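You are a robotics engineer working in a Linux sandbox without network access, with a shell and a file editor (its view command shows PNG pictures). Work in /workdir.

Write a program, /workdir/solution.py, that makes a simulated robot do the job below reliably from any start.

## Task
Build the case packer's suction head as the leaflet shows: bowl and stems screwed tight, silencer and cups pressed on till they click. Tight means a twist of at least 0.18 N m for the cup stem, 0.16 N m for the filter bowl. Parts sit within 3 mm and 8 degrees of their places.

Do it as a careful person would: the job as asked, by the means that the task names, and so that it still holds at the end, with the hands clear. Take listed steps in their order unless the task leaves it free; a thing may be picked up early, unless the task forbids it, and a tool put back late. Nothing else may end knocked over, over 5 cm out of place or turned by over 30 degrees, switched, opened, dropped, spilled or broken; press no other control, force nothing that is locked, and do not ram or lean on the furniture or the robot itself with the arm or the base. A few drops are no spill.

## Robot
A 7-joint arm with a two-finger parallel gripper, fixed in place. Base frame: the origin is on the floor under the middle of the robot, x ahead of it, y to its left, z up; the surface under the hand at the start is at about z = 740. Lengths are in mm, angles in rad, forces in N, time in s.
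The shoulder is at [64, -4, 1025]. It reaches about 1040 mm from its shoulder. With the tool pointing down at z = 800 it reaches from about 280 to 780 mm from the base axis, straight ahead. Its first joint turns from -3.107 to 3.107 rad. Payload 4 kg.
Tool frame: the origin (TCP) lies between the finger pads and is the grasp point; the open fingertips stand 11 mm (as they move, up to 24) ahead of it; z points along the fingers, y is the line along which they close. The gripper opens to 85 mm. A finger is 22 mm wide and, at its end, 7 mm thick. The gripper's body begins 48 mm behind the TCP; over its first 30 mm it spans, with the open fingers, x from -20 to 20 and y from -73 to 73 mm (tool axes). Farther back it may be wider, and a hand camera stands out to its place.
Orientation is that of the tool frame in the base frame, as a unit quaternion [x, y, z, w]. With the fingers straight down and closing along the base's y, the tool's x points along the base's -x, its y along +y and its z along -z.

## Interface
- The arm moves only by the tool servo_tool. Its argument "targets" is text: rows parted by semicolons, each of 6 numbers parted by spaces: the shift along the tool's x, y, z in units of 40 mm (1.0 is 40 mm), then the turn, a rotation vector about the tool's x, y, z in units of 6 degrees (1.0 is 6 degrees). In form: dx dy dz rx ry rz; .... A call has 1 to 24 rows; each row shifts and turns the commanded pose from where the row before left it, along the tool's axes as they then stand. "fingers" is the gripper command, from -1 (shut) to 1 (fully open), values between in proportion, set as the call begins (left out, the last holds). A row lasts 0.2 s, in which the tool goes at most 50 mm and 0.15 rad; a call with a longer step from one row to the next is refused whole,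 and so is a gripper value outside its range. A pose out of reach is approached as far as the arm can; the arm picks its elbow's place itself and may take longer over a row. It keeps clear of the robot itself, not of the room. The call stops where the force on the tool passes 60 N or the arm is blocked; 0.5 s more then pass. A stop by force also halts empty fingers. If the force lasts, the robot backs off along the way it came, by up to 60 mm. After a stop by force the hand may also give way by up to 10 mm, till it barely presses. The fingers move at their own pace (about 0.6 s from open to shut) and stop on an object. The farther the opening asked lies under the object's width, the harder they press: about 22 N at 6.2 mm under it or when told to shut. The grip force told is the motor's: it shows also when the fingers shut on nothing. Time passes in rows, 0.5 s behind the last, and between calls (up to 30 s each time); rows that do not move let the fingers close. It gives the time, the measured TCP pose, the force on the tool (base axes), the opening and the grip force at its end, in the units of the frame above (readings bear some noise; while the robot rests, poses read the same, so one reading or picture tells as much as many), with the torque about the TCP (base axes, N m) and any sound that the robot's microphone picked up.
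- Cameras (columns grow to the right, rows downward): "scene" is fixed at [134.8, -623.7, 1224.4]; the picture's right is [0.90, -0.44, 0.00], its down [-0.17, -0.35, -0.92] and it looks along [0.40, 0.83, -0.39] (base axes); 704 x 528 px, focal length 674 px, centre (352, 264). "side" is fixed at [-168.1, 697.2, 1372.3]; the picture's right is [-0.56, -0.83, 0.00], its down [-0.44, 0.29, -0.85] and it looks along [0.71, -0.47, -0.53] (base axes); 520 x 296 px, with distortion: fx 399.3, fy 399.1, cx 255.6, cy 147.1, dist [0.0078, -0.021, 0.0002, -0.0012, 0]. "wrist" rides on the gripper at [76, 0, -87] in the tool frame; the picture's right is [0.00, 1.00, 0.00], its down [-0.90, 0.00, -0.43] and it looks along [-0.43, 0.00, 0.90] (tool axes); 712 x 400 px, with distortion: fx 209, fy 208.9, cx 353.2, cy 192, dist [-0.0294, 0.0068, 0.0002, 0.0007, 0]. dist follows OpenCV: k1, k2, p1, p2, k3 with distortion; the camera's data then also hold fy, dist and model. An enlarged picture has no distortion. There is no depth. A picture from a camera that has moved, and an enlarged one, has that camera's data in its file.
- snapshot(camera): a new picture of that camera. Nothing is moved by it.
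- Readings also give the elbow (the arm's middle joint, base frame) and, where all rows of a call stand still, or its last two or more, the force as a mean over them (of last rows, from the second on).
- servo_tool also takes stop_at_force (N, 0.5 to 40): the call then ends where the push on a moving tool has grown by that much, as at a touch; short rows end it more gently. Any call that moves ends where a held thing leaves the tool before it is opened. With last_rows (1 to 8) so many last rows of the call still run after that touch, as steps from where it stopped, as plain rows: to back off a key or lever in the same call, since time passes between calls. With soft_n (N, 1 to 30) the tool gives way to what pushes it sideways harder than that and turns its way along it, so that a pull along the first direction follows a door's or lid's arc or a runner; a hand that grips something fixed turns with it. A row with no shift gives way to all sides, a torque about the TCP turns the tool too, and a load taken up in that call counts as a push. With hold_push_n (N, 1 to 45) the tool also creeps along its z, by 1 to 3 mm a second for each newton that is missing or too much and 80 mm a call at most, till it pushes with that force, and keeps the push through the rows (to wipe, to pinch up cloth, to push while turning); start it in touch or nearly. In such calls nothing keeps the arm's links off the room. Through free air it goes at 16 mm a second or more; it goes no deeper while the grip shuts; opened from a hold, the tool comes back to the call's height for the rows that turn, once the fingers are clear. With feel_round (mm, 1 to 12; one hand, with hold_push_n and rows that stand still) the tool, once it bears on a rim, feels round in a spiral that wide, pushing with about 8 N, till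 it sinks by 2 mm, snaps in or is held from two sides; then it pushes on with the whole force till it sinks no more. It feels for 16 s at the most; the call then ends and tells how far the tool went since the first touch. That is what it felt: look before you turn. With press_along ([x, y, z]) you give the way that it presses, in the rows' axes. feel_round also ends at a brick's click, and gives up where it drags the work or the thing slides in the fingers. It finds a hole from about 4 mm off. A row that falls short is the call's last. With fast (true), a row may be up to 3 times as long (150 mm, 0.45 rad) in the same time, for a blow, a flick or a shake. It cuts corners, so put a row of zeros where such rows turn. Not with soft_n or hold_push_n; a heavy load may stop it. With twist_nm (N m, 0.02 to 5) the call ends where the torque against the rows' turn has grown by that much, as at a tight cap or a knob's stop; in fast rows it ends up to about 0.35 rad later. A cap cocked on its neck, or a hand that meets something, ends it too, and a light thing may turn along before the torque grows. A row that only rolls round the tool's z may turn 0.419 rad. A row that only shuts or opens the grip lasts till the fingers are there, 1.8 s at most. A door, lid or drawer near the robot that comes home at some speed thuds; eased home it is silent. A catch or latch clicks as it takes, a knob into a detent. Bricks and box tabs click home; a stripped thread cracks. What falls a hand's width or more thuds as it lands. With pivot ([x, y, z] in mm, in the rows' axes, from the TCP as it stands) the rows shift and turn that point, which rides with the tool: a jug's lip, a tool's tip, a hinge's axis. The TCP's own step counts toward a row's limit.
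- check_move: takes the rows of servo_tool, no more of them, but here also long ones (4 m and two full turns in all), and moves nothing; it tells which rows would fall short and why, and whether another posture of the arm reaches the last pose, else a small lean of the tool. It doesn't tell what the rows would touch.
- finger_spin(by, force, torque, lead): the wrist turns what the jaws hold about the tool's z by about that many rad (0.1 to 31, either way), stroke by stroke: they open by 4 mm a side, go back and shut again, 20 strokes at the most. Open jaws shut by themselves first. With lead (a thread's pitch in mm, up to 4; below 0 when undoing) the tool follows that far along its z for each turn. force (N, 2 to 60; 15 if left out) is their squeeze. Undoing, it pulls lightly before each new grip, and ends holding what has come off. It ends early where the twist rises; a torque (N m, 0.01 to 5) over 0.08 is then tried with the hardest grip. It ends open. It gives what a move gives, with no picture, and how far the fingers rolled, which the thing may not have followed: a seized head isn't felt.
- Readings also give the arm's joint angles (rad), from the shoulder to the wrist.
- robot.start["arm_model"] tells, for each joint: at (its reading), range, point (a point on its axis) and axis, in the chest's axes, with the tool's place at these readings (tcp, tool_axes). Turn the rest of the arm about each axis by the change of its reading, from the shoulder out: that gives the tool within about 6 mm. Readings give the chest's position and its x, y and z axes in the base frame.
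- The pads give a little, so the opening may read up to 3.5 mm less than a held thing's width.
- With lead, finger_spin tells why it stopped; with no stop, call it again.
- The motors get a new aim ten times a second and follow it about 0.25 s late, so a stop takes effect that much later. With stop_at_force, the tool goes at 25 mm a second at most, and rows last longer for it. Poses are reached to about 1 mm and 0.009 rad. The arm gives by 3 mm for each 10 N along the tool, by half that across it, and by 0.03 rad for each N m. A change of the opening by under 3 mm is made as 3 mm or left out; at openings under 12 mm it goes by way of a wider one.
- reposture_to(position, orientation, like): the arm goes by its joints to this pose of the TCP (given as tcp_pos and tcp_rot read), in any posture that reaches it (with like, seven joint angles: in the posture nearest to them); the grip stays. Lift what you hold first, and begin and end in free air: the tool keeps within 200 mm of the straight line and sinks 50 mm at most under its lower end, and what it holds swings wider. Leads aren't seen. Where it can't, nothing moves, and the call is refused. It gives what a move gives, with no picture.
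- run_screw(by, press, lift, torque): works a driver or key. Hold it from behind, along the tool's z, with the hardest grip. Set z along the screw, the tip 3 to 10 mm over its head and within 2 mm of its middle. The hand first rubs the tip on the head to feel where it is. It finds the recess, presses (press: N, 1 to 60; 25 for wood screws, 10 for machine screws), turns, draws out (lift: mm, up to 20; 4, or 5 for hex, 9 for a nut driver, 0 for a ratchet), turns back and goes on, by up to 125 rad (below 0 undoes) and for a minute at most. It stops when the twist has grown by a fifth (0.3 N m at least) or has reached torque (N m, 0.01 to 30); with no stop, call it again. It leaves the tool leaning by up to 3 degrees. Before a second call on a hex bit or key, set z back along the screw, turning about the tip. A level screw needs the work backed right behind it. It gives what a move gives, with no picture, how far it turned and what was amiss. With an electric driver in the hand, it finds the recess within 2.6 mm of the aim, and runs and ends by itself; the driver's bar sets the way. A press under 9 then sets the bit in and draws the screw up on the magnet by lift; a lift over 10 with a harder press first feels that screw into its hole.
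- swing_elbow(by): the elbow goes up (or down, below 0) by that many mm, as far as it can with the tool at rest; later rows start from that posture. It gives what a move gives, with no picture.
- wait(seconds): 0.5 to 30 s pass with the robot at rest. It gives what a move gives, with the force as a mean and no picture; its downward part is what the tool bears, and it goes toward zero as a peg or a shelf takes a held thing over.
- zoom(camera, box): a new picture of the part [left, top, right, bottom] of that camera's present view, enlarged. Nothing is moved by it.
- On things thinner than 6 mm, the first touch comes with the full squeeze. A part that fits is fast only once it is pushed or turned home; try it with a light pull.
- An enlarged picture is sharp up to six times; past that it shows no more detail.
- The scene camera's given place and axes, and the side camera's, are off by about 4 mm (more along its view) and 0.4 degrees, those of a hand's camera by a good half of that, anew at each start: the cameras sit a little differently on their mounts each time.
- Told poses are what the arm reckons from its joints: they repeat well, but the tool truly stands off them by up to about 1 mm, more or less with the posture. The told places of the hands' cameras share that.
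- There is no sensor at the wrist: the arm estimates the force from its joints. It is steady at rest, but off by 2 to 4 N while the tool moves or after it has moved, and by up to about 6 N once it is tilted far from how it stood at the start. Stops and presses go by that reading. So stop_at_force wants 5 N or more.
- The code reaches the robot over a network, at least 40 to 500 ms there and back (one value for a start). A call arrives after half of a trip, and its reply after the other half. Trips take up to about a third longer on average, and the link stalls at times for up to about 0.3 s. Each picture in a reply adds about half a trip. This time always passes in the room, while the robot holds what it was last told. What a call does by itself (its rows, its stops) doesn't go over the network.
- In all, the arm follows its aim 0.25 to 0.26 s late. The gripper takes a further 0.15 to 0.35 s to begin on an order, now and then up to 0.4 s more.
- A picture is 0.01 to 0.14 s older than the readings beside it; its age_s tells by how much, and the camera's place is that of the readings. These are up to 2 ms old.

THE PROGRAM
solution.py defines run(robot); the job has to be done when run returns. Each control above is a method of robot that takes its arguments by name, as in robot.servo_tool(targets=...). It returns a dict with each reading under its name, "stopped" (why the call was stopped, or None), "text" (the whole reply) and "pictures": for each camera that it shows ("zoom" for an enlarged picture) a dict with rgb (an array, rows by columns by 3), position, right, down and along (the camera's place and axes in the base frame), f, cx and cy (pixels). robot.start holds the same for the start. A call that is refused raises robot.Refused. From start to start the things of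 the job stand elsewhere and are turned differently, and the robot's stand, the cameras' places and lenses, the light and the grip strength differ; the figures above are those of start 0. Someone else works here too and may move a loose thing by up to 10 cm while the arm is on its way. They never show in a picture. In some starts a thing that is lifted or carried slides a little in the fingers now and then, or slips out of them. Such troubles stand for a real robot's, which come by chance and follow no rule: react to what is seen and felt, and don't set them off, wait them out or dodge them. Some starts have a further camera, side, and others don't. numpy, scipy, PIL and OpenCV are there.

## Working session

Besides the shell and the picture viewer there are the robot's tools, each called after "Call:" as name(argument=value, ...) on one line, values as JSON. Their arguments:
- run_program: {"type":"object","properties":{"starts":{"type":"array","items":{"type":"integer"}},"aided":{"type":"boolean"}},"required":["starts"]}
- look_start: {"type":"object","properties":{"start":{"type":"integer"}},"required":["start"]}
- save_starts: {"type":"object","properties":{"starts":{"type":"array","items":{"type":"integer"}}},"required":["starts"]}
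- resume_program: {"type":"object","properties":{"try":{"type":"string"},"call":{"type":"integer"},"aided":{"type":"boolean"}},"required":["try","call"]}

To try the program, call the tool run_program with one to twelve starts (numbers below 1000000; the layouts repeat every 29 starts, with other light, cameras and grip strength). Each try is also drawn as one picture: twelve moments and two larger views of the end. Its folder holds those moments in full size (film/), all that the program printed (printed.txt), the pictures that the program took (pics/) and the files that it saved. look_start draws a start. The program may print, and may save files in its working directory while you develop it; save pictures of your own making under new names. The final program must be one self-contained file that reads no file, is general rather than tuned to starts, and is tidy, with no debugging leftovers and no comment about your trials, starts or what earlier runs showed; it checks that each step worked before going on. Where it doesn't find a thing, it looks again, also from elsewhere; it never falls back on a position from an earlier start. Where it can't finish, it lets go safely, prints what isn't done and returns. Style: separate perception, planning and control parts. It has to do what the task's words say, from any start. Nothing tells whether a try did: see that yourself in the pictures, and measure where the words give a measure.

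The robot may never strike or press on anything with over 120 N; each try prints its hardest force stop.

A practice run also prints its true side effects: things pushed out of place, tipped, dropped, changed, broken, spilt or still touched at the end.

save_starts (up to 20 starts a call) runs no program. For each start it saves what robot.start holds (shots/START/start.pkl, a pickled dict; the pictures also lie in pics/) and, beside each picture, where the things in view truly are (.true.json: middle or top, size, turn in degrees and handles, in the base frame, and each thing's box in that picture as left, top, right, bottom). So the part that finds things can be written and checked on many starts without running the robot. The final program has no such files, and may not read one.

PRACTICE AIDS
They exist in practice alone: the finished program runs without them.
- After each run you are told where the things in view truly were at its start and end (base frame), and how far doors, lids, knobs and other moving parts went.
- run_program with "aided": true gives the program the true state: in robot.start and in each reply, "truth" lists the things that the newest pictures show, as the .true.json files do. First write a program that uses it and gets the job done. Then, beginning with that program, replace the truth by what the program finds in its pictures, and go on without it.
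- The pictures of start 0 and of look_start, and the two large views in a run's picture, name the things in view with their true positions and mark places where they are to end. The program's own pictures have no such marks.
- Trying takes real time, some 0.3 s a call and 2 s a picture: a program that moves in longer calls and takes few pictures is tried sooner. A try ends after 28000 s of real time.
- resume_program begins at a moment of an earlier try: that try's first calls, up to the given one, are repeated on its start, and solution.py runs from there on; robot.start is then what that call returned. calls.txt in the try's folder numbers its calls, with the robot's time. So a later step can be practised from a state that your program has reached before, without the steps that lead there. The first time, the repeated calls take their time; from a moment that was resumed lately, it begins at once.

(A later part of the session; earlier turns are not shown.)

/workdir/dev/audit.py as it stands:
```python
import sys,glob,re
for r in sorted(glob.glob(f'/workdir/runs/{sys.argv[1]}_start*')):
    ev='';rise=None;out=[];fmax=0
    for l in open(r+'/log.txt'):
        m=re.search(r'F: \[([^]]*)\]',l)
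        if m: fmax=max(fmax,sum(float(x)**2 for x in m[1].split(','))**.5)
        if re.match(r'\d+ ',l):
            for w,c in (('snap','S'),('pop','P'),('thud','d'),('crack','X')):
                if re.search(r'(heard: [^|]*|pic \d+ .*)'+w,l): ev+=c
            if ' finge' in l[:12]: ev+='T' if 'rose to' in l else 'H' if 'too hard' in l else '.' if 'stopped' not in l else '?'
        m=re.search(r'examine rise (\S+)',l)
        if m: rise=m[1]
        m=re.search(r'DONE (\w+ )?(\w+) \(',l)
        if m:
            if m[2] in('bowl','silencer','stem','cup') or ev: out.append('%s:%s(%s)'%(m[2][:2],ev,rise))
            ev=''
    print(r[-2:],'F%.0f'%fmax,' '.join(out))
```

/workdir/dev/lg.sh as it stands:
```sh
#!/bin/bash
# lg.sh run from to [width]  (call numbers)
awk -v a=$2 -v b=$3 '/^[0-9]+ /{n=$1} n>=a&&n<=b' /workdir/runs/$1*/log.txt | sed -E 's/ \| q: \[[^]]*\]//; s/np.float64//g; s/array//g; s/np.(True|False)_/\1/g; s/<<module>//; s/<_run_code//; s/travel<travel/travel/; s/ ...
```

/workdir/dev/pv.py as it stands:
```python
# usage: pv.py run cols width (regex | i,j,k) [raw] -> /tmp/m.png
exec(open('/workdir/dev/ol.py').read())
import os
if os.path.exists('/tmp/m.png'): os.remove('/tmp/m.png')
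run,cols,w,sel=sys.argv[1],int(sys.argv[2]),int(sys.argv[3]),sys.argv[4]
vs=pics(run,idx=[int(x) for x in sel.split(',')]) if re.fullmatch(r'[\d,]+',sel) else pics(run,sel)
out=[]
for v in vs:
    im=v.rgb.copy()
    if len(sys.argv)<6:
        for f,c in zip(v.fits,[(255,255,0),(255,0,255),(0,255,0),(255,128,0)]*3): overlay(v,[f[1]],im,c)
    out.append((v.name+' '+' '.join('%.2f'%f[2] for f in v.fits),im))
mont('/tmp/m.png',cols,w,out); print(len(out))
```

```bash
cd /workdir; python3 dev/audit.py 030; dev/lg.sh 030_start60 222 300 230 | grep -v "^ fit"
```

```text
46 F22 bo:.T(-0.4) si:S(-0.1) st:.T(-0.5) st:.T(-0.5) st:.T(-0.4) st:.T(-0.1) cu:S(1.1) cu:S(0.0) cu:S(0.1) cu:S(0.2)
58 F13 bo:.T(-0.2) si:S(-0.6) st:.T(-0.1) st:.T(-0.5) st:.T(-0.1) st:.T(-0.4) cu:S(0.3) cu:S(0.1) cu:S(-0.2) cu:S(0.4)
59 F13 bo:.T(0.2) si:S(0.5) st:..T(-0.1) st:.T(0.2) st:..T(0.5) st:..T(0.2) cu:S(-0.1) cu:S(-0.1) cu:S(0.3) cu:S(-0.1)
60 F19 bo:.T(-0.3) si:S(0.1) st:.T(-0.3) st:.T(-0.1) st:..T(-0.2) st:.T(-0.3) cu:S(0.1) cu:S(-0.4) cu:S(0.1) cu:S(0.1)
61 F13 bo:.T(-0.0) si:S(2.1) st:.T(-0.3) st:...T(-0.7) st:..T(0.1) st:...T(-0.5) cu:S(-0.3) cu:S(0.5) cu:S(0.1) cu:S(-0.3)
62 F22 bo:.T(-0.4) si:S(-0.6) st:.T(-0.4) st:.T(-0.2) st:.T(-0.6) st:.T(-0.2) st:d(-0.2) cu:S(-0.1) cu:S(0.8) cu:S(0.1) cu:S(1.4)
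63 F13 bo:.T(-0.0) si:S(1.3) st:.T(-0.0) st:.T(-0.2) st:.T(-0.5) st:.T(0.1) cu:S(-0.4) cu:S(0.3) cu:S(0.2) cu:S(0.7)
64 F13 bo:.T(-0.2) si:S(0.1) st:.T(-0.2) st:.T(-0.3) st:.T(-0.2) st:.T(-0.1) cu:S(0.4) cu:S(0.8) cu:S(0.6) cu:S(0.2)
65 F13 bo:.T(-1.0) si:S(-0.2) st:.T(-1.3) st:d.T(-0.5) st:.T(-1.4) st:.T(-0.5) cu:S(-0.2) cu:S(0.1) cu:S(0.8) cu:S(0.7)
66 F23 bo:.T(-0.5) si:S(0.7) st:.T(-0.5) st:.T(-0.2) st:.T(-0.4) st:.T(0.0) cu:S(-0.0) cu:S(0.2) cu:S(0.1) cu:S(1.4)
67 F16 bo:.T(-0.4) si:S(0.5) st:.T(-0.3) st:.T(0.1) st:..T(-0.4) st:.T(0.1) cu:S(0.2) cu:S(0.5) cu:S(-0.2) cu:S(0.5)
68 F13 bo:.T(-0.5) si:S(0.2) st:.T(-0.5) st:.T(-0.7) st:.T(-0.3) st:.T(-0.2) cu:S(-0.1) cu:S(-0.2) cu:S(0.0) cu:S(-0.3)
222 zoom measure_held<take pic 75 
 measure_held True held [ 8.84 -0.16 11.96] [ 0.79 -0. -0.61]
223 servo travel<hover {'n': 16} 686.4 | [472.2 186.4 795.9] | F: [-1.4 1.3 -3.2] | w: 25.9 | g: 23.2
224 zoom measure_held<hover pic 76 
 measure_held True held [ 8.65 -0.26 11.96] [ 0.79 0. -0.61]
225 servo creep<set_down {saf: 8.0 'n': 5} 689.3 | [472.1 186.2 772.9] | F: [-0.1 1.7 -3.5] | w: 25.9 | g: 22.9
226 servo set_down<fetch {saf: 6.0 'n': 22} 692.4 | [473.2 186.8 764.9] | F: [0.0 3.6 -0.2] | w: 25.9 | g: 22.6 | stopped in row 10 FORCE
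227 servo grip<release {'fingers': -0.11 'n': 1} 694.0 | [473.1 186.9 765.0] | F: [-0.3 3.6 0.1] | w: 38.5 | g: 0.1
228 servo let_go<set_down {'n': 2} 695.5 | [451.5 154.0 794.5] | F: [-1.2 2.7 -1.9] | w: 38.5 | g: 0.1
 choose stem [481. 199. 765.] up roll 0 tilt 0 lean 0 end 0 slack 16 aside 0
229 servo travel<close_in {'fingers': -0.01 'n': 11} 699.0 | [481.0 199.5 828.5] | F: [1.7 -0.2 -3.0] | w: 42.3 | g: 0.1
230 zoom close_in<fetch pic 77 
231 servo creep<reach {saf: 8.0 'n': 13} 703.7 | [481.2 199.7 769.0] | F: [2.6 -0.5 -0.5] | w: 42.3 | g: 0.0
232 servo grip<grasp {'fingers': -1.0 'n': 1} 706.0 | [481.8 199.7 769.6] | F: [2.4 1.2 1.2] | w: 25.9 | g: 22.6
233 servo take<fetch {'n': 3} 707.6 | [481.7 199.3 828.3] | F: [2.2 -1.2 -0.3] | w: 0.0 | g: 18.4 | stopped in row 3: the held thing left the tool; the commanded pose is now the measured one
## call 233 Setback: the part slipped in the fingers.
234 wait wait<resume {'seconds': 2.0} 710.6 | [481.7 199.3 828.3] | F: [2.3 -1.2 0.0] | w: 0.0 | g: 18.7
235 servo travel<look_from {'fingers': 1.0 'n': 8} 713.2 | [465.4 174.9 911.6] | F: [0.7 -0.6 -1.0] | w: 85.0 | g: 0.1
236 snapshot look_from<look_around pic 78 
237 servo travel<look_from {'fingers': 1.0 'n': 10} 717.0 | [452.3 202.7 910.9] | F: [1.6 0.1 -2.9] | w: 85.0 | g: 0.0
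238 snapshot look_from<look_around pic 79 
 update_parts stem [479. 200. 765.] up; stem [604. 124. 753.] yaw-80; strainer [565. 38. 750.] up; strainer [ 519. -136. 750.] up; stem [727. 284. 753.] yaw-60; cup [ 525. -350. 760.] up; strainer [ 512. -275. 749.] up; strainer [
 choose stem [479. 200. 765.] up roll 0 tilt 0 lean 0 end 0 slack 16 aside 0
239 servo travel<close_in {'fingers': -0.01 'n': 6} 720.5 | [478.6 200.7 828.4] | F: [1.4 1.4 -0.5] | w: 42.0 | g: 0.1
240 zoom close_in<fetch pic 80 
241 servo creep<reach {saf: 8.0 'n': 13} 725.0 | [478.2 200.6 768.6] | F: [-0.4 0.3 -1.3] | w: 42.0 | g: 0.0
242 servo grip<grasp {'fingers': -1.0 'n': 1} 727.1 | [478.4 200.5 769.1] | F: [0.0 0.3 -1.2] | w: 25.5 | g: 22.6
243 servo take<fetch {'n': 3} 728.7 | [478.7 199.5 828.4] | F: [0.8 -0.1 -4.1] | w: 17.5 | g: 22.7
244 zoom measure_held<take pic 81 
 measure_held False held [ 0.15 -0. 4.1 ] [-0. 0. -1.]
245 servo travel<hover {'n': 4} 732.3 | [473.5 117.4 809.6] | F: [0.0 6.4 18.4] | w: 18.5 | g: 22.7
246 servo travel<hover {saf: 10.0 'n': 1} 733.9 | [474.3 116.6 810.2] | F: [2.9 0.4 3.5] | w: 17.5 | g: 23.2 | stopped in row 1 FORCE
247 servo travel<hover {saf: 10.0 'n': 1} 735.5 | [474.4 117.8 809.9] | F: [2.4 -0.2 -0.1] | w: 17.5 | g: 22.6 | stopped in row 1 FORCE
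248 servo travel<hover {'n': 4} 737.2 | [474.1 118.6 959.7] | F: [1.6 1.5 -2.6] | w: 17.5 | g: 22.6
249 servo travel<hover {'n': 5} 739.2 | [475.1 117.7 806.8] | F: [3.0 3.8 11.5] | w: 17.5 | g: 22.2
250 servo travel<hover {saf: 10.0 'n': 1} 740.9 | [475.9 116.9 806.5] | F: [2.0 1.6 -2.0] | w: 17.1 | g: 22.3 | stopped in row 1 FORCE
251 servo travel<hover {saf: 10.0 'n': 1} 742.5 | [474.9 116.8 806.2] | F: [-1.0 0.0 -1.9] | w: 17.1 | g: 22.7 | stopped in row 1 FORCE
## call 251 Setback: stopped in row 1 FORCE
252 wait wait<resume {'seconds': 2.0} 745.5 | [475.0 116.7 806.2] | F: [-1.2 0.1 -2.3] | w: 17.1 | g: 22.9
253 servo travel<hover {'n': 5} 747.9 | [453.9 2.7 805.9] | F: [3.8 5.3 11.7] | w: 17.1 | g: 22.6
254 servo travel<hover {saf: 10.0 'n': 1} 749.4 | [454.0 2.6 805.5] | F: [1.6 1.4 -1.0] | w: 17.1 | g: 22.2 | stopped in row 1 FORCE
255 servo travel<hover {saf: 10.0 'n': 1} 751.0 | [454.2 3.3 805.6] | F: [1.8 0.5 -1.5] | w: 17.1 | g: 22.7 | stopped in row 1 FORCE
256 servo travel<hover {'n': 4} 753.0 | [454.7 2.2 960.1] | F: [1.3 0.6 -2.2] | w: 17.1 | g: 23.0
257 servo travel<hover {'n': 6} 755.2 | [449.6 0.3 805.2] | F: [-2.4 -0.3 15.3] | w: 17.1 | g: 23.2
258 servo travel<hover {saf: 10.0 'n': 1} 756.8 | [449.8 0.4 805.2] | F: [1.0 0.8 0.6] | w: 17.1 | g: 23.1 | stopped in row 1 FORCE
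259 servo travel<hover {saf: 10.0 'n': 1} 758.2 | [450.0 0.2 805.2] | F: [1.1 0.0 0.2] | w: 17.1 | g: 22.9 | stopped in row 1 FORCE
## call 259 Setback: stopped in row 1 FORCE
260 wait wait<resume {'seconds': 2.0} 761.2 | [450.0 0.2 805.2] | F: [1.6 0.0 -0.3] | w: 17.1 | g: 22.4
261 servo travel<hover {'n': 4} 763.6 | [406.0 -95.6 805.2] | F: [4.5 4.0 11.1] | w: 17.1 | g: 22.7
262 servo travel<hover {saf: 10.0 'n': 1} 765.1 | [405.8 -96.0 805.2] | F: [-0.2 0.9 -1.6] | w: 17.1 | g: 22.2 | stopped in row 1 FORCE
263 servo travel<hover {saf: 10.0 'n': 1} 766.6 | [405.3 -95.6 805.1] | F: [-0.3 1.0 -2.0] | w: 17.1 | g: 23.3 | stopped in row 1 FORCE
264 servo travel<hover {'n': 4} 768.4 | [405.1 -94.8 959.5] | F: [2.1 0.2 -3.7] | w: 17.1 | g: 22.6
265 servo travel<hover {'n': 5} 770.4 | [404.4 -96.7 804.9] | F: [0.1 1.5 11.6] | w: 17.1 | g: 22.5
266 servo travel<hover {saf: 10.0 'n': 1} 771.9 | [404.7 -96.8 804.9] | F: [1.0 1.5 -0.6] | w: 17.1 | g: 22.8 | stopped in row 1 FORCE
267 servo travel<hover {saf: 10.0 'n': 1} 773.4 | [404.6 -96.8 804.9] | F: [1.0 1.4 -0.5] | w: 17.1 | g: 22.8 | stopped in row 1 FORCE
## call 267 Setback: stopped in row 1 FORCE
268 wait wait<resume {'seconds': 2.0} 776.4 | [404.6 -96.8 804.9] | F: [0.8 1.7 -0.6] | w: 17.1 | g: 23.2
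269 servo travel<hover {'n': 4} 778.6 | [403.2 -202.9 805.0] | F: [2.3 3.7 11.3] | w: 17.1 | g: 22.7
270 servo travel<hover {saf: 10.0 'n': 1} 780.1 | [402.9 -203.4 805.0] | F: [2.8 -1.0 -1.1] | w: 17.1 | g: 23.1 | stopped in row 1 FORCE
271 servo travel<hover {saf: 10.0 'n': 1} 781.6 | [404.3 -203.2 804.9] | F: [2.8 0.0 -1.6] | w: 17.1 | g: 22.1 | stopped in row 1 FORCE
272 servo travel<hover {'n': 4} 783.5 | [402.8 -202.8 960.3] | F: [1.3 0.1 -3.1] | w: 17.1 | g: 22.9
273 servo travel<hover {'n': 5} 785.5 | [403.1 -205.4 804.6] | F: [0.2 0.0 10.8] | w: 17.1 | g: 22.9
274 servo travel<hover {saf: 10.0 'n': 1} 787.0 | [403.3 -205.7 804.6] | F: [0.2 1.1 2.7] | w: 17.1 | g: 22.4 | stopped in row 1 FORCE
275 servo travel<hover {saf: 10.0 'n': 1} 788.5 | [403.8 -206.1 804.7] | F: [2.1 -0.2 0.8] | w: 17.1 | g: 22.9 | stopped in row 1 FORCE
## call 275 Setback: stopped in row 1 FORCE
276 wait wait<resume {'seconds': 2.0} 791.5 | [404.6 -205.6 804.7] | F: [2.6 0.2 0.0] | w: 17.1 | g: 22.5
277 servo travel<hover {'n': 4} 794.0 | [371.2 -314.6 804.6] | F: [2.9 5.3 9.5] | w: 17.1 | g: 22.3
278 servo travel<hover {saf: 10.0 'n': 1} 795.6 | [370.7 -315.0 804.6] | F: [0.9 1.9 -2.3] | w: 17.1 | g: 23.1 | stopped in row 1 FORCE
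279 servo travel<hover {saf: 10.0 'n': 1} 797.1 | [370.8 -314.2 804.7] | F: [-0.7 2.7 -1.8] | w: 17.1 | g: 22.9 | stopped in row 1 FORCE
280 servo travel<hover {'n': 4} 799.0 | [370.6 -314.7 960.3] | F: [0.6 -0.2 -2.2] | w: 17.1 | g: 22.3
281 servo travel<hover {'n': 5} 801.0 | [369.4 -316.5 804.6] | F: [-1.2 0.1 11.7] | w: 17.1 | g: 23.0
282 servo travel<hover {saf: 10.0 'n': 1} 802.6 | [369.2 -316.4 804.6] | F: [0.2 0.9 0.2] | w: 17.1 | g: 23.4 | stopped in row 1 FORCE
283 servo travel<hover {saf: 10.0 'n': 1} 803.8 | [369.6 -316.7 804.6] | F: [-1.8 0.3 7.6] | w: 17.1 | g: 22.9
## call 283 Setback: the arm did not get to a pose.
284 wait wait<resume {'seconds': 2.0} 806.8 | [369.7 -316.7 804.6] | F: [-1.6 0.1 7.3] | w: 17.1 | g: 22.5
285 servo travel<hover {'n': 11} 810.5 | [381.0 58.2 804.6] | F: [4.0 -6.7 14.9] | w: 17.1 | g: 23.1
286 servo travel<hover {saf: 10.0 'n': 1} 812.2 | [380.0 58.8 804.8] | F: [0.1 -0.6 -1.6] | w: 17.1 | g: 22.8 | stopped in row 1 FORCE
287 servo travel<hover {saf: 10.0 'n': 1} 813.7 | [379.7 58.8 804.8] | F: [0.7 -0.7 -1.0] | w: 17.1 | g: 22.8 | stopped in row 1 FORCE
288 servo travel<hover {'n': 4} 815.6 | [379.6 59.2 960.2] | F: [2.5 -0.7 -2.8] | w: 17.1 | g: 22.3
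289 servo travel<hover {'n': 5} 817.6 | [374.5 58.7 804.4] | F: [-1.2 -2.8 13.7] | w: 17.1 | g: 22.3
290 servo travel<hover {saf: 10.0 'n': 1} 819.1 | [374.4 58.7 804.4] | F: [0.4 -1.3 0.6] | w: 17.1 | g: 22.6 | stopped in row 1 FORCE
291 servo travel<hover {saf: 10.0 'n': 1} 820.6 | [373.8 58.9 804.2] | F: [0.2 -0.3 -0.2] | w: 17.1 | g: 22.9 | stopped in row 1 FORCE
292 zoom measure_held<hover pic 82 
 measure_held False held [ 0.15 -0. 4.1 ] [-0. 0. -1.]
293 servo creep<set_down {saf: 8.0 'n': 6} 823.1 | [374.7 58.9 804.4] | F: [-1.2 0.5 -1.4] | w: 17.1 | g: 22.6 | stopped in row 2 FORCE
294 servo creep<set_down {saf: 8.0 'n': 6} 824.6 | [373.8 58.5 804.3] | F: [-1.7 0.0 -0.4] | w: 17.1 | g: 22.8 | stopped in row 2 FORCE
295 servo set_down<resume {'n': 1} 825.9 | [375.1 59.5 829.0] | F: [-0.2 -0.3 -2.4] | w: 17.1 | g: 22.5
296 servo travel<hover {'n': 4} 828.1 | [385.2 159.4 804.0] | F: [1.2 -3.4 9.4] | w: 17.1 | g: 22.6
297 servo travel<hover {saf: 10.0 'n': 1} 829.6 | [384.9 160.1 804.2] | F: [0.4 -0.5 0.6] | w: 17.1 | g: 23.4 | stopped in row 1 FORCE
298 servo travel<hover {saf: 10.0 'n': 1} 831.1 | [385.1 159.2 804.2] | F: [2.0 -0.2 -0.2] | w: 17.1 | g: 23.4 | stopped in row 1 FORCE
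299 zoom measure_held<hover pic 83 
 measure_held False held [ 8.94 0.15 10. ] [ 0.56 -0. -0.83]
300 servo travel<hover {'n': 6} 834.6 | [484.2 245.9 799.7] | F: [-0.7 -0.5 1.0] | w: 17.5 | g: 22.6
```

```bash
cd /workdir; cat dev/src/h_arm.py
```

```text
# ======================================================================================
# Control
# ======================================================================================


class Setback(Exception):
    """A step did not work out, but may be tried again."""


class OutOfReach(Setback):
    """The arm did not get to a pose."""


class Failure(Exception):
    """The job can't go on."""


class Arm:
    """Moves the arm and the fingers and takes pictures."""

    ROW_SHIFT, ROW_TURN, ROW_ROLL, ROWS_PER_CALL = 48.0, 0.146, 0.4, 24

    def __init__(self, robot):
        self.robot = robot
        self.mount = np.zeros(6)
        self.sounds = []
        self.holding = False
        self.read(robot.start)
        wide = View(robot.start["pictures"]["wrist"], self.pose, self.opening)
        self.lens, self.picture_size = wide.K, wide.size
        self.camera_axes = self.R.T @ wide.axes
        self.camera_bias = wide.origin - self.p - self.R @ CAMERA_IN_TOOL

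    def read(self, reply):
        self.p, self.R = np.array(reply["tcp_pos"], float), Rotation.from_quat(reply["tcp_rot"]).as_matrix()
        self.opening, self.squeeze = float(reply["grip_width"]), float(reply["grasp_force"])
        self.joints = np.array(reply["joint angles"], float)

    def call(self, tool, **arguments):
        try:
            reply = getattr(self.robot, tool)(**arguments)
        except self.robot.Refused as refusal:
            raise OutOfReach(str(refusal)) from refusal
        if "tcp_pos" in reply:
            self.read(reply)
        if reply.get("heard"):
            self.sounds.append(str(reply["heard"]))
        return reply

    @property
    def pose(self):
        yaw = np.arctan2(-self.R[0, 1], self.R[1, 1])
        return Pose(self.p, yaw, np.arctan2(self.R[:, 2] @ heading(yaw), -self.R[2, 2]))

    @property
    def latched(self):
        """Whether a push fit has been heard to click home, and not to come off since."""
        heard = " ".join(self.sounds)
        return heard.rfind("snap") > heard.rfind("pop")

    @property
    def grips(self):
        """Whether the fingers press on something."""
        return self.opening > 5.0 and self.squeeze > 0.7

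    def miss(self, pose):
        """How far the tool is from the pose, in mm and in rad."""
        return norm(pose.p - self.p), Rotation.from_matrix(self.R.T @ pose.R).magnitude()

    def run_rows(self, rows, **options):
        """Runs rows of shifts (mm) and turns (rad); returns why it stopped early, if it did."""
        units = np.repeat([40.0, np.radians(6)], 3)
        for first in range(0, len(rows), self.ROWS_PER_CALL):
            text = "; ".join(" ".join(f"{value:.5f}" for value in row / units)
                             for row in rows[first:first + self.ROWS_PER_CALL])
            stopped = self.call("servo_tool", targets=text, **options)["stopped"]
            if self.holding and ("left the tool" in (stopped or "") or self.opening < 5.0):
                raise Setback("the part slipped in the fingers")
            if stopped:
                return stopped
        return None

    def follow(self, poses, step=ROW_SHIFT, **options):
        p, R, rows = self.p, self.R, []
        for pose in poses:
            shift, turn = pose.p - p, Rotation.from_matrix(R.T @ pose.R).as_rotvec()
            if norm(shift) > 0.5 or norm(turn) > 0.005 or pose is poses[-1]:
                count = int(max(norm(shift) / step, norm(turn) / self.ROW_TURN)) + 1
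                rows += [np.r_[shift @ R @ rot(turn * i / count), turn] / count for i in range(count)]
                p, R = pose.p, pose.R
        return self.run_rows(rows, **options)

    def travel(self, route, tolerance=3.0, **options):
        """Follows the route through free air and corrects what is left at its end."""
        goal = route[-1]
        stopped = self.follow(route, **options)
        for _ in range(2):
            distance, angle = self.miss(goal)
            if distance > 20 or angle > 0.15 or (distance < tolerance and angle < 0.01 + 0.005 * tolerance):
                break
            stopped = self.follow([goal], stop_at_force=10.0)
        distance, angle = self.miss(goal)
        if distance > tolerance + 2.5 or angle > 0.06:
            raise OutOfReach(stopped or "the arm did not get to a pose")

    def feel_along(self, poses, force=6.0, step=1.6):
        """Creeps through the poses; tells whether it touched something on the way."""
        return self.follow(poses, step, stop_at_force=force) is not None

    def creep(self, poses):
        """Goes through the poses at a pace that stops at a touch; tells whether it got to the last."""
        for way in (poses, poses[-1:]):
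            touched = self.feel_along(way, force=8.0, step=5.0)
            if self.miss(poses[-1])[0] < (2.0 if touched else 4.0):
                return True
        return False

    def grip(self, opening):
        self.run_rows([np.zeros(6)], fingers=finger_command(opening))

    def grip_lightly(self, opening):
        """Closes on a soft thing; the fingers may overshoot, and it takes a moment to spring back."""
        for _ in range(3):
            self.grip(opening)
            self.wait(2.0)
            if self.grips and self.opening > opening - 0.7:
                return
            self.grip(opening + 9)
            self.wait(1.0)
        self.grip(opening)
        self.wait(2.0)

    def release(self, opening):
        self.holding = False
        self.grip(opening)

    def press(self, force, seconds, **options):
        """Pushes along the fingers with that force."""
        self.run_rows([np.zeros(6)] * round(seconds / 0.2), hold_push_n=force, **options)

    def spin(self, pitch, torque):
        """Screws in for a while; tells whether the twist stopped it."""
        self.holding = False
        stopped = self.call("finger_spin", by=31.0, force=20, torque=torque, lead=pitch)["stopped"] or ""
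        return "rose to the torque" in stopped or "turns too hard" in stopped

    def unwind(self, yaw):
        """Rolls the open hand back to that yaw, the way that keeps the last joint off its limits."""
        roll = self.joints[6] + wrap(roll_of(self.pose) - self.joints[6]) - roll_of(replace(self.pose, yaw=yaw))
        count = int(abs(roll) / self.ROW_ROLL) + 1
        self.run_rows([np.r_[np.zeros(5), roll / count]] * count)

    def untwist(self):
        """Puts the elbow back up where the arm's joints have wound toward their limits."""
        plain = joints_for(self.pose)
        if plain is not None and np.abs(self.joints - plain).max() < 0.5:
            return
        for z in (980.0, 1010.0, 1040.0, 1000.0):
            pose = within_reach(Pose(self.p, easy_yaw(self.p)).at_height(z), 640.0)
            with suppress(OutOfReach):
                self.call("reposture_to", position=pose.p.tolist(), like=joints_for(pose).tolist(),
                          orientation=Rotation.from_matrix(pose.R).as_quat().tolist())
                return

    def wait(self, seconds):
        self.call("wait", seconds=seconds)

    def view(self, picture):
        """The picture as a view; its camera also tells where the tool has settled since the last move."""
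        position = np.array(picture["position"], float) - self.camera_bias
        self.R = np.stack([picture[axis] for axis in ("right", "down", "along")], 1) @ self.camera_axes.T
        self.p = position - self.R @ CAMERA_IN_TOOL
        return View({**picture, "position": position}, self.pose, self.opening, self.mount)

    def look(self):
        return self.view(self.call("snapshot", camera="wrist")["pictures"]["wrist"])

    def look_at(self, points):
        """An enlarged view that takes in the points."""
        local = ((points - self.p) @ self.R - CAMERA_IN_TOOL) @ self.camera_axes
        pixels = local[:, :2] / np.maximum(local[:, 2:], 10.0) * self.lens[0, 0] + self.lens[:2, 2]
        low, high = np.clip(pixels.min(0), 0, self.picture_size), np.clip(pixels.max(0), 0, self.picture_size)
        half = self.picture_size / 2 * np.clip(((high - low + 8) / self.picture_size).max(), 1 / 6, 0.98)
        centre = np.clip((low + high) / 2, half, self.picture_size - half)
        box = [int(round(value)) for value in (*(centre - half), *(centre + half))]
        return self.view(self.call("zoom", camera="wrist", box=box)["pictures"]["zoom"])


def finger_command(opening):
    return float(np.clip(2 * opening / WIDE_OPEN - 1, -1, 1))
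```

```bash
cd /workdir; grep -n "def " dev/src/d_edges.py dev/src/e_detect.py dev/src/c_view.py dev/src/f_room.py | head -100; python3 dev/pv.py 030_start60 2 700 81,82,83,84; awk '/^244 /,/^245 /' runs/030_start60/log.txt | cut -c1-200; dev/lg.sh 030_start60 299 325 200 | grep -v "^ fit"
```

```text
dev/src/d_edges.py:1:def outline(part, view):
dev/src/d_edges.py:35:def sharp_nodes(kind):
dev/src/d_edges.py:45:    def __init__(self, view, blur=0.0):
dev/src/d_edges.py:53:    def gradient(self, pixels, normals):
dev/src/d_edges.py:59:    def strength(self, pixels, normals):
dev/src/d_edges.py:63:    def nearest(self, pixels, normals, reach):
dev/src/d_edges.py:74:def image_normals(view, points, tangents):
dev/src/d_edges.py:80:def in_sight(view, pixels, hidden):
dev/src/d_edges.py:94:def fit_part(view, part, freedoms, hidden):
dev/src/d_edges.py:103:    def moved(points, amounts):
dev/src/d_edges.py:106:    def visible():
dev/src/d_edges.py:141:def fit_resting(view, part, span, hidden):
dev/src/d_edges.py:149:def fit_held(view, part):
dev/src/d_edges.py:172:def fit_on_site(view, part, rise, hidden):
dev/src/d_edges.py:185:def band_contrast(view, part, hidden):
dev/src/d_edges.py:187:    def brightness(heights):
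dev/src/d_edges.py:202:def find_resting(view, part, hidden):
dev/src/d_edges.py:204:    def either_way(guess, span):
dev/src/e_detect.py:1:def ramp(value, low, high):
dev/src/e_detect.py:5:def local_median(image, gain, window):
dev/src/e_detect.py:10:def tints(rgb):
dev/src/e_detect.py:19:    def __init__(self, view):
dev/src/e_detect.py:31:    def shares(self):
dev/src/e_detect.py:47:def has_its_colour(view, part, hidden):
dev/src/e_detect.py:73:def templates(kind):
dev/src/e_detect.py:90:def best_sighting(view, evidence, kinds, blob):
dev/src/e_detect.py:118:def detect(view, colours, hidden):
dev/src/e_detect.py:120:    def padded(image, value):
dev/src/e_detect.py:151:def well_seen(view, point):
dev/src/e_detect.py:157:def merge_sightings(per_view, min_share=0.45):
dev/src/e_detect.py:177:def worth(sighting, view):
dev/src/e_detect.py:181:def same_rest(a, b):
dev/src/e_detect.py:186:def shows(view, hidden, part):
dev/src/e_detect.py:191:def loose_parts(looks, room):
dev/src/e_detect.py:203:def find_on_plate(views, room, kind):
dev/src/e_detect.py:219:def scan(view, kind, spots, span, hidden):
dev/src/c_view.py:9:    def __init__(self, picture, pose, opening, mount=np.zeros(6)):
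dev/src/c_view.py:25:    def tone(self):
dev/src/c_view.py:28:    def remount(self, mount):
dev/src/c_view.py:33:    def narrowed(self, factor):
dev/src/c_view.py:39:    def project(self, points):
dev/src/c_view.py:43:    def rays(self, pixels):
dev/src/c_view.py:47:    def on_level(self, pixels, z):
dev/src/c_view.py:51:    def scale(self, point):
dev/src/c_view.py:55:    def inside(self, pixels, border=2):
dev/src/c_view.py:59:    def fill(self, mask, points, value=1, corner=(0, 0)):
dev/src/c_view.py:64:    def hidden(self, things=(), margin=0.5):
dev/src/c_view.py:79:    def lookup(self, image, pixels, smooth=True):
dev/src/f_room.py:5:def free_map(looks, z):
dev/src/f_room.py:18:def best_placement(image, template, yaws, allowed):
dev/src/f_room.py:31:def weighed(inside, outside):
dev/src/f_room.py:35:def find_plate(looks):
dev/src/f_room.py:37:    def template(x, y):
dev/src/f_room.py:46:def find_leaflet(ground, plate):
dev/src/f_room.py:48:    def template(x, y):
dev/src/f_room.py:64:def find_clutter(ground, known):
dev/src/f_room.py:85:def plate_outline(plate, view, fittings):
dev/src/f_room.py:100:def adjust_plate(views, plate, fittings, reaches, mount=None, covered=()):
dev/src/f_room.py:111:    def placed(points, x):
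dev/src/f_room.py:114:    def current(x):
dev/src/f_room.py:120:    def misses(x):
dev/src/f_room.py:145:def collar_end_first(views, plate):
dev/src/f_room.py:147:    def match(candidate):
dev/src/f_room.py:154:def site_offset(view, room, below, held):
4
244 zoom measure_held<take<fetch pic 81 
   fit cup stem 2 at [481.12 201.83 824.43] d_tool [ 2.34 -1.33  0.  ] turn 0.0 match 0.20 seen 0.48
   fit cup stem 3 at [479.29 200.25 810.97] d_tool [ 0.02 -0.71 13.47] turn 13.0 match 0.41 seen 0.52
   fit cup stem 4 at [483.42 202.15 818.32] d_tool [ 4.56 -0.62  6.11] turn 14.9 match 0.42 seen 0.48
   measure_held False held [ 0.15 -0.    4.1 ] [-0.  0. -1.] (1.8s)
245 servo travel<travel<hover<set_down {'n': 4} 732.3 | [473.5, 117.4, 809.6] | F: [0.0, 6.4, 18.4] | T: [0.39, 0.46, 0.08] | w: 18.5 | g: 22.7 | q: [0.143, 0.613, -0.173, 1.901, 0.148, 0.623, -0.136]
299 zoom measure_held<hover pic 83 
 measure_held False held [ 8.94 0.15 10. ] [ 0.56 -0. -0.83]
300 servo travel<hover {'n': 6} 834.6 | [484.2 245.9 799.7] | F: [-0.7 -0.5 1.0] | w: 17.5 | g: 22.6
301 zoom measure_held<hover pic 84 
 measure_held False held [ 8.94 0.15 10. ] [ 0.56 -0. -0.83]
302 servo creep<set_down {saf: 8.0 'n': 5} 837.2 | [484.2 246.1 799.8] | F: [-0.1 0.1 -0.8] | w: 17.5 | g: 22.2 | stopped in row 3 FORCE
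303 servo creep<set_down {saf: 8.0 'n': 5} 838.8 | [484.0 245.6 799.8] | F: [-1.0 1.1 -1.4] | w: 17.5 | g: 22.7 | stopped in row 3 FORCE
304 servo grip<release {'fingers': -0.11 'n': 1} 840.5 | [483.9 245.6 799.8] | F: [-0.6 1.4 -2.0] | w: 38.1 | g: 0.1
305 servo let_go<set_down {'n': 3} 842.1 | [458.2 230.1 843.1] | F: [1.3 1.5 -1.3] | w: 38.1 | g: 0.1
 choose stem [495. 252. 765.] up roll 0 tilt 0 lean 0 end 0 slack 16 aside 0
306 servo travel<close_in {'fingers': -0.01 'n': 7} 845.1 | [495.4 253.2 828.9] | F: [1.5 -0.1 0.3] | w: 42.0 | g: 0.1
307 zoom close_in<fetch pic 85 
308 servo creep<reach {saf: 8.0 'n': 13} 849.6 | [496.2 252.1 768.7] | F: [1.8 0.2 -0.7] | w: 42.0 | g: 0.1
309 servo grip<grasp {'fingers': -1.0 'n': 1} 851.9 | [496.2 252.3 769.0] | F: [1.9 0.3 -0.6] | w: 24.8 | g: 22.8
310 servo take<fetch {'n': 3} 853.5 | [496.1 251.8 828.4] | F: [2.8 -0.1 -2.2] | w: 24.8 | g: 23.0
311 zoom measure_held<take pic 86 
 measure_held True held [-0.15 0.23 4. ] [ 0. -0. -1.]
312 servo travel<align {'n': 11} 858.5 | [688.4 -10.3 877.6] | F: [2.6 -0.1 -3.0] | w: 24.8 | g: 23.3
313 zoom align<resume pic 87 
 measure_held True held [-0.11 0.1 4. ] [ 0. -0. -1.]
 adjust_plate (([ 644.73 -100.64]) (90.12) '' (1.0))
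 site_offset [-0.59 -0.16 0. ]
314 servo creep<lower {saf: 8.0 'n': 8} 862.9 | [687.0 -12.6 843.8] | F: [1.5 -1.2 -2.8] | w: 24.8 | g: 23.0
315 servo lower<insert {saf: 6.0 'n': 10} 865.8 | [688.0 -12.2 831.0] | F: [0.1 -1.2 1.7] | w: 24.8 | g: 23.2
 lower foot 14.0
316 finge spin<screw {'by': 31.0 'force': 20 'torque': 0.3 'lead': 1.5} 928.5 | [688.1 -12.1 827.1] | F: [2.6 0.3 -0.7] | w: 38.5 | g: 0.0 | fingers rolled: 15.708 | strokes: 6
317 finge spin<screw {'by': 31.0 'force': 20 'torque': 0.3 'lead': 1.5} 990.8 | [687.9 -12.0 825.9] | F: [2.1 1.1 -2.0] | w: 38.5 | g: 0.1 | fingers rolled: 9.442 | strokes: 6 | stopped: the twist at 
318 servo unwind<screw {'n': 1} 992.0 | [687.9 -11.5 825.8] | F: [1.6 -0.6 -1.1] | w: 38.5 | g: 0.0
319 servo grip<release {'fingers': -0.18 'n': 1} 993.7 | [687.8 -11.7 825.8] | F: [1.7 -0.8 -1.0] | w: 35.3 | g: 0.1
320 servo confirm<fasten {'n': 3} 995.4 | [687.8 -12.8 891.3] | F: [0.2 -1.1 -2.0] | w: 35.3 | g: 0.1
321 zoom examine<confirm pic 88 
 examine rise -0.1
 work_through DONE stem (88.0 -43.0) t=995 real=774
 choose stem [604. 124. 753.] yaw-80 roll 86 tilt 0 lean 0 end 0 slack 16 aside 0
322 servo travel<close_in {'fingers': -0.01 'n': 16} 1000.9 | [603.1 133.9 803.5] | F: [1.9 -0.8 -1.1] | w: 42.3 | g: 0.0
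323 zoom close_in<fetch pic 89 
324 servo creep<reach {saf: 8.0 'n': 8} 1004.8 | [601.4 133.9 768.9] | F: [1.2 -0.3 -1.4] | w: 42.3 | g: 0.0
325 servo grip<grasp {'fingers': -1.0 'n': 1} 1007.1 | [601.6 133.9 769.6] | F: [1.0 0.1 -1.6] | w: 25.5 | g: 22.4
```

View /tmp/m.png

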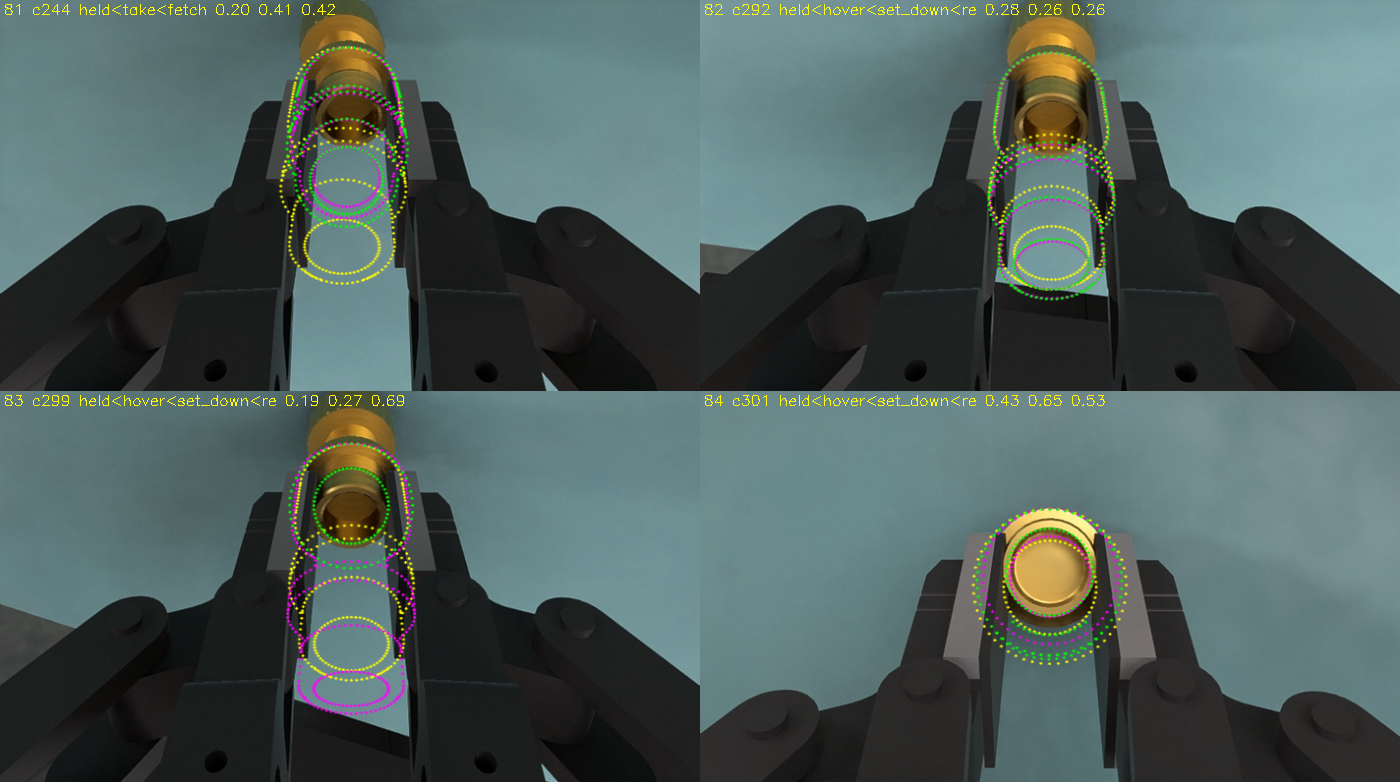

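```bash
cd /workdir; sed -n 86,215p dev/src/d_edges.py; sed -n 25,80p dev/ol.py; sed -n 66,200p dev/src/b_model.py
```

```text
@dataclass
class Fit:
    part: Part
    match: float        # share of the outline in sight that lies on edges of the picture
    seen: float         # share of the outline that is in sight


def fit_part(view, part, freedoms, hidden):
    """Moves the part till its outline lies on the picture's edges.

    Each freedom is (shift, turn, span): the motion for one unit, which should move the outline by
    about a millimetre, and how many units are searched either way.
    """
    shifts, turns, spans = (np.array(column, float) for column in zip(*freedoms))
    scale = view.scale(part.middle)

    def moved(points, amounts):
        return part.middle + amounts @ shifts + (points - part.middle) @ rot(amounts @ turns).T

    def visible():
        points, tangents, silhouette = outline(part, view)
        pixels, normals = image_normals(view, points, tangents)
        keep = in_sight(view, pixels, hidden)
        return points[keep], pixels[keep], normals[keep], np.where(silhouette, 1.0, 0.6)[keep], keep.mean()

    for step, reach in ((max(spans.max() / 9, 0.6), spans), (0.5, np.minimum(spans, 2.0))):
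        points, pixels, normals, weights, seen = visible()
        if len(points) < 20:
            return Fit(part, 0.0, seen)
        thin = slice(None, None, len(points) // 120 + 1)
        motion = np.stack([view.project(moved(points[thin], one)) - pixels[thin] for one in np.eye(len(spans))])
        grid = np.stack(np.meshgrid(*[step * np.arange(-(r // step), r // step + 1) for r in reach]), -1)
        grid = grid.reshape(-1, len(spans))
        strength = Edges(view, 0.4 * step * scale).strength(
            pixels[thin] + np.tensordot(grid, motion, 1), normals[thin])
        score = strength @ weights[thin] / weights[thin].sum() - 0.03 * ((grid / spans) ** 2).sum(1)
        best = grid[np.argmax(score)]
        part = part.shifted(best @ shifts).turned(best @ turns)
    edges = Edges(view)
    for reach in (0.7, 0.4, 0.3):
        points, pixels, normals, weights, seen = visible()
        if len(points) < 20:
            return Fit(part, 0.0, seen)
        offsets, strength = edges.nearest(pixels, normals, max(reach * scale, 1.5))
        motion = np.stack([((view.project(moved(points, 0.1 * one)) - pixels) * normals).sum(1) / 0.1
                           for one in np.eye(len(spans))], 1)
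        trust = weights * strength ** 2 / scale
        best = least_squares(lambda x: np.r_[trust * (motion @ x - offsets), 0.15 * x], np.zeros(len(spans)),
                             loss="soft_l1", f_scale=0.08).x
        part = part.shifted(best @ shifts).turned(best @ turns)
    on_edge = (strength > 0.4) & (np.abs(motion @ best - offsets) < max(0.4 * scale, 1.2))
    return Fit(part, on_edge @ weights / weights.sum(), seen)


def fit_resting(view, part, span, hidden):
    """Refines the place of a part that rests on a level surface."""
    freedoms = [(heading(0.0), STILL, span), (heading(np.pi / 2), STILL, span)]
    if part.lies:
        freedoms.append((STILL, UP / 20, 0.8 * span))
    return fit_part(view, part, freedoms, hidden)


def fit_held(view, part):
    """The part as it sits between the pads, and whether it has slid or swung.

    One view hardly tells a shift along the fingers from one across them, so a part that shows
    nearly where it is expected is taken to be as deep in the fingers as it was gripped.
    """
    x, y, z = view.pose.R.T
    hidden = view.hidden(margin=0.3)
    squash = min(view.opening / (2 * part.kind.radius - 0.7), 1.0) if part.kind.soft else 1.0
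    view = view.narrowed(squash)
    steady = fit_part(view, part, [(x, STILL, 3.0), (y, STILL, 2.0)], hidden)
    shift = steady.part.middle - part.middle
    in_place = abs(shift @ x) < 1.5
    slid = fit_part(view, part, [(-UP, STILL, 12.0), (STILL, y / 20, 8.0), (y, STILL, 2.0)], hidden)
    if not in_place or steady.match < max(slid.match - 0.1, GOOD_MATCH):
        swung = fit_part(view, part, [(x, STILL, 9.0), (z, STILL, 9.0), (STILL, y / 20, 12.0), (y, STILL, 0.4)], hidden)
        other = swung if swung.match > slid.match + 0.1 else slid
        differs = norm(other.part.middle - steady.part.middle) > 2.2 or other.part.axis @ part.axis < np.cos(0.07)
        if not in_place or steady.match < FAIR_MATCH or (differs and other.match > steady.match + 0.1):
            return (other.part if other.match > SURE_MATCH else part), True
    return steady.part.shifted((squash - 1) * ((steady.part.middle - view.pose.p) @ y) * y), False


def fit_on_site(view, part, rise, hidden):
    """Finds how high a part stands that can be up to `rise` over its place, and whether a cup hangs crooked."""
    x, y, _ = view.pose.R.T
    fit = fit_part(view, part.shifted(rise / 2 * UP), [(UP, STILL, rise / 2 + 3), (y, STILL, 3.0)], hidden)
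    if part.kind is CUP and fit.match < 0.85:
        leans = [(side / 2, np.cross(UP, side) / CUP.length, 14.0) for side in (x, y)]
        crooked = fit_part(view, part.shifted(6 * UP), [(UP, STILL, 9.0)] + leans, hidden)
        return crooked if crooked.match > fit.match + 0.1 else fit
    if part.kind.radius < STEM.radius or part.kind is CUP:
        return fit
    return fit_part(view, fit.part, [(axis, STILL, 3.0) for axis in (x, y, UP)], hidden)


def band_contrast(view, part, hidden):
    """How much brighter the part is where it should be pale than where it would be if it were reversed."""
    def brightness(heights):
        middles = part.foot + np.array(heights)[:, None] * part.axis
        toward = view.origin - middles
        pixels = view.project(middles + part.kind.radius * unit(toward - np.outer(toward @ part.axis, part.axis)))
        seen = in_sight(view, pixels, hidden)
        return view.lookup(view.tone, pixels)[seen].mean() if seen.any() else np.nan

    heights = np.arange(1.0, part.kind.length - 1)
    limits, colours = zip(*part.kind.colours)
    shades = np.array(colours)[np.searchsorted(limits, heights)]
    mirrored = np.array(colours)[np.searchsorted(limits, part.kind.length - heights)]
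    telling = heights[(shades == "pale") & (mirrored == "dark")][1:-1]
    return np.nan_to_num(brightness(telling) - brightness(part.kind.length - telling)) if len(telling) else 0.0


def find_resting(view, part, hidden):
    """The resting part as a close view shows it, maybe resting otherwise than thought; None if it is not there."""
    def either_way(guess, span):
        fit = fit_resting(view, guess, span, hidden)
        if guess.kind.reversible:
            return fit
        other = fit_resting(view, fit.part.end_for_end(), 4.0, hidden)
        lead = other.match - fit.match - 0.1 * np.clip(band_contrast(view, fit.part, hidden), -3, 3)
        return other if lead > 0.1 else fit

    fit = either_way(part, 7.0)
    if fit.match < SURE_MATCH:
        other = either_way(scan(view, part.kind, [np.r_[part.middle[:2], part.bottom]], 12.0, hidden)[0], 4.0)
        fit = other if other.match > max(fit.match + 0.1, SURE_MATCH) else fit
    P=pickle.load(open(rundir(run)+'/pics.pkl','rb'))
    if 'bias' in P[0]: return P[0]['bias']
    if int(run[:3])<20: return 0
    st=pickle.load(open('/workdir/shots/%s/start.pkl'%rundir(run).split('start')[-1],'rb'))
    return np.array(st['pictures']['wrist']['position'])-st['tcp_pos']-Rotation.from_quat(st['tcp_rot']).as_matrix()@CAMERA_IN_TOOL
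def pics(run,pat='.*',idx=None):
    out=[]
    for i,e in enumerate(pickle.load(open(rundir(run)+'/pics.pkl','rb'))):
        if (idx is None or i in idx) and re.search(pat,e['name']):
            pic=dict(e['pic']); pic['rgb']=cv2.imdecode(pic['rgb'],1); pic['position']=np.array(pic['position'])-bias(run)
            v=View(pic,pose_of(e['p'],e['R']),e['w'],e['mount']); v.name='%d c%d %s'%(i,e['n'],e['name'][8:30]); v.e=e; v.i=i
            v.fits=[(Part(KINDS[f[0]],f[2],f[3]),Part(KINDS[f[0]],f[4],f[5]),f[6],f[1]) for f in e['fits']]
            out.append(v)
    return out
def room_of(run):
    d=pickle.load(open(rundir(run)+'/room.pkl','rb'))
    return Room(Plate(*d['plate']),[Box(*b) for b in d['furniture']],d['table']),d['mount']
def overlay(v,parts,im=None,c=(255,255,0),r=.8):
    im=v.rgb.copy() if im is None else im
    for p in parts: dots(im,v.project(outline(p,v)[0]),c,r)
    return im
def crop(v,im,pts,m=20,k=None):
    uv=v.project(pts); lo=np.maximum(uv.min(0)-m,0).astype(int); hi=np.minimum(uv.max(0)+m,v.size).astype(int)
    return im[lo[1]:hi[1],lo[0]:hi[0]]
PIN = Kind("post", ((0, 5), (19, 5), (20, 4)), ((20, "grey"),))
HEX_NIPPLE = Kind("nipple", ((0, 8), (5, 8), (5, 4), (19, 4), (20, 3)), ((20, "grey"),))


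@dataclass(eq=False)
class Part:
    """A solid of revolution in the room; its axis points from foot to top."""
    kind: Kind
    middle: np.ndarray
    axis: np.ndarray

    @staticmethod
    def standing(kind, foot):
        return Part(kind, np.asarray(foot, float) + UP * kind.length / 2, UP)

    @staticmethod
    def lying(kind, xy, yaw, level):
        """The part on its side, its top toward heading(yaw)."""
        low, high = kind.rolls_on or (1e-3, kind.length - 1e-3)
        r_low, r_high = (kind.radius_at(np.array([h - 0.01, h + 0.01])).max() if kind.rolls_on
                         else kind.radius for h in (low, high))
        rise = np.arctan2(r_high - r_low, high - low)
        z = level + r_low * np.cos(rise) + (kind.length / 2 - low) * np.sin(rise)
        return Part(kind, np.array([xy[0], xy[1], z]), np.cos(rise) * heading(yaw) + np.sin(rise) * UP)

    @property
    def foot(self):
        return self.at(0.0)

    @property
    def top(self):
        return self.at(self.kind.length)

    @property
    def yaw(self):
        return np.arctan2(self.axis[1], self.axis[0])

    @property
    def lies(self):
        return abs(self.axis[2]) < 0.7

    @property
    def upright(self):
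        return self.axis[2] > 0.7

    @property
    def bottom(self):
        heights, radii = np.array(self.kind.profile).T
        return np.min(self.foot[2] + heights * self.axis[2] - radii * norm(self.axis[:2]))

    def at(self, height):
        return self.middle + (height - self.kind.length / 2) * self.axis

    def shifted(self, by):
        return Part(self.kind, self.middle + by, self.axis)

    def turned(self, vector):
        return Part(self.kind, self.middle, rot(vector) @ self.axis)

    def end_for_end(self):
        """The part at rest in the same place, the other way round."""
        if self.lies:
            return Part.lying(self.kind, self.middle, self.yaw + np.pi, self.bottom)
        return Part(self.kind, self.middle, -self.axis)

    def into(self, pose):
        """The part in the frame of the tool at that pose."""
        return Part(self.kind, pose.R.T @ (self.middle - pose.p), pose.R.T @ self.axis)

    def out_of(self, pose):
        """The part, given in the tool's frame, in the room."""
        return Part(self.kind, pose.p + pose.R @ self.middle, pose.R @ self.axis)

    def local(self, points):
        """Height along the axis and distance from it."""
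        offset = points - self.foot
        height = offset @ self.axis
        return height, np.sqrt(np.maximum(dot(offset, offset) - height ** 2, 0.0))

    def contains(self, points, skin=0.0):
        height, radius = self.local(points)
        return radius < np.minimum(self.kind.radius_at(height - skin), self.kind.radius_at(height + skin)) - skin

    def distance(self, points):
        """Signed distance to the cylinder that encloses the part."""
        height, radius = self.local(points)
        half = self.kind.length / 2
        return box_distance(np.stack([np.abs(height - half) - half, radius - self.kind.radius], -1))

    def circles(self, nodes, samples):
        """Points of the circles (height, radius), as [circle, sample, xyz]."""
        heights, radii = np.array(nodes, float).T[:, :, None, None]
        return self.foot + heights * self.axis + radii * (unit_circle(samples) @ across(self.axis))

    def bounds(self, margin):
        """Points that enclose the part with a margin."""
        radius = self.kind.radius + margin
        return self.circles([(-margin / 2, radius), (self.kind.length + margin / 2, radius)], 8).reshape(-1, 3)


def box_distance(excess):
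    """Signed distance to a box, from how far each coordinate lies beyond the half size."""
    return norm(np.maximum(excess, 0.0)) + np.minimum(np.maximum.reduce(np.moveaxis(excess, -1, 0).copy()), 0.0)


@dataclass(eq=False)
class Box:
    middle: np.ndarray
    R: np.ndarray
    half: np.ndarray

    @staticmethod
    def level(xy, yaw, half, low, high):
        return Box(np.array([xy[0], xy[1], (low + high) / 2]), rot_z(yaw), np.array([*half, (high - low) / 2]))

    def distance(self, points):
        return box_distance(np.abs((points - self.middle) @ self.R) - self.half)

    def corners(self, margin=0.0):
        signs = np.array([(x, y, z) for x in (-1, 1) for y in (-1, 1) for z in (-1, 1)])
        return self.middle + (signs * (self.half + margin)) @ self.R.T

    def out_of(self, pose):
        return Box(pose.p + pose.R @ self.middle, pose.R @ self.R, self.half)

    def surface(self, spacing):
        grids = [np.linspace(-h, h, int(np.ceil(2 * h / spacing)) + 1) for h in self.half]
        points = np.stack(np.meshgrid(*grids), -1).reshape(-1, 3)
        return self.middle + points[(np.abs(points) > self.half - 1e-6).any(1)] @ self.R.T


@dataclass(eq=False)
class Plate:
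    """The manifold plate; heading(yaw) points to the end that has the collar."""
    xy: np.ndarray
```

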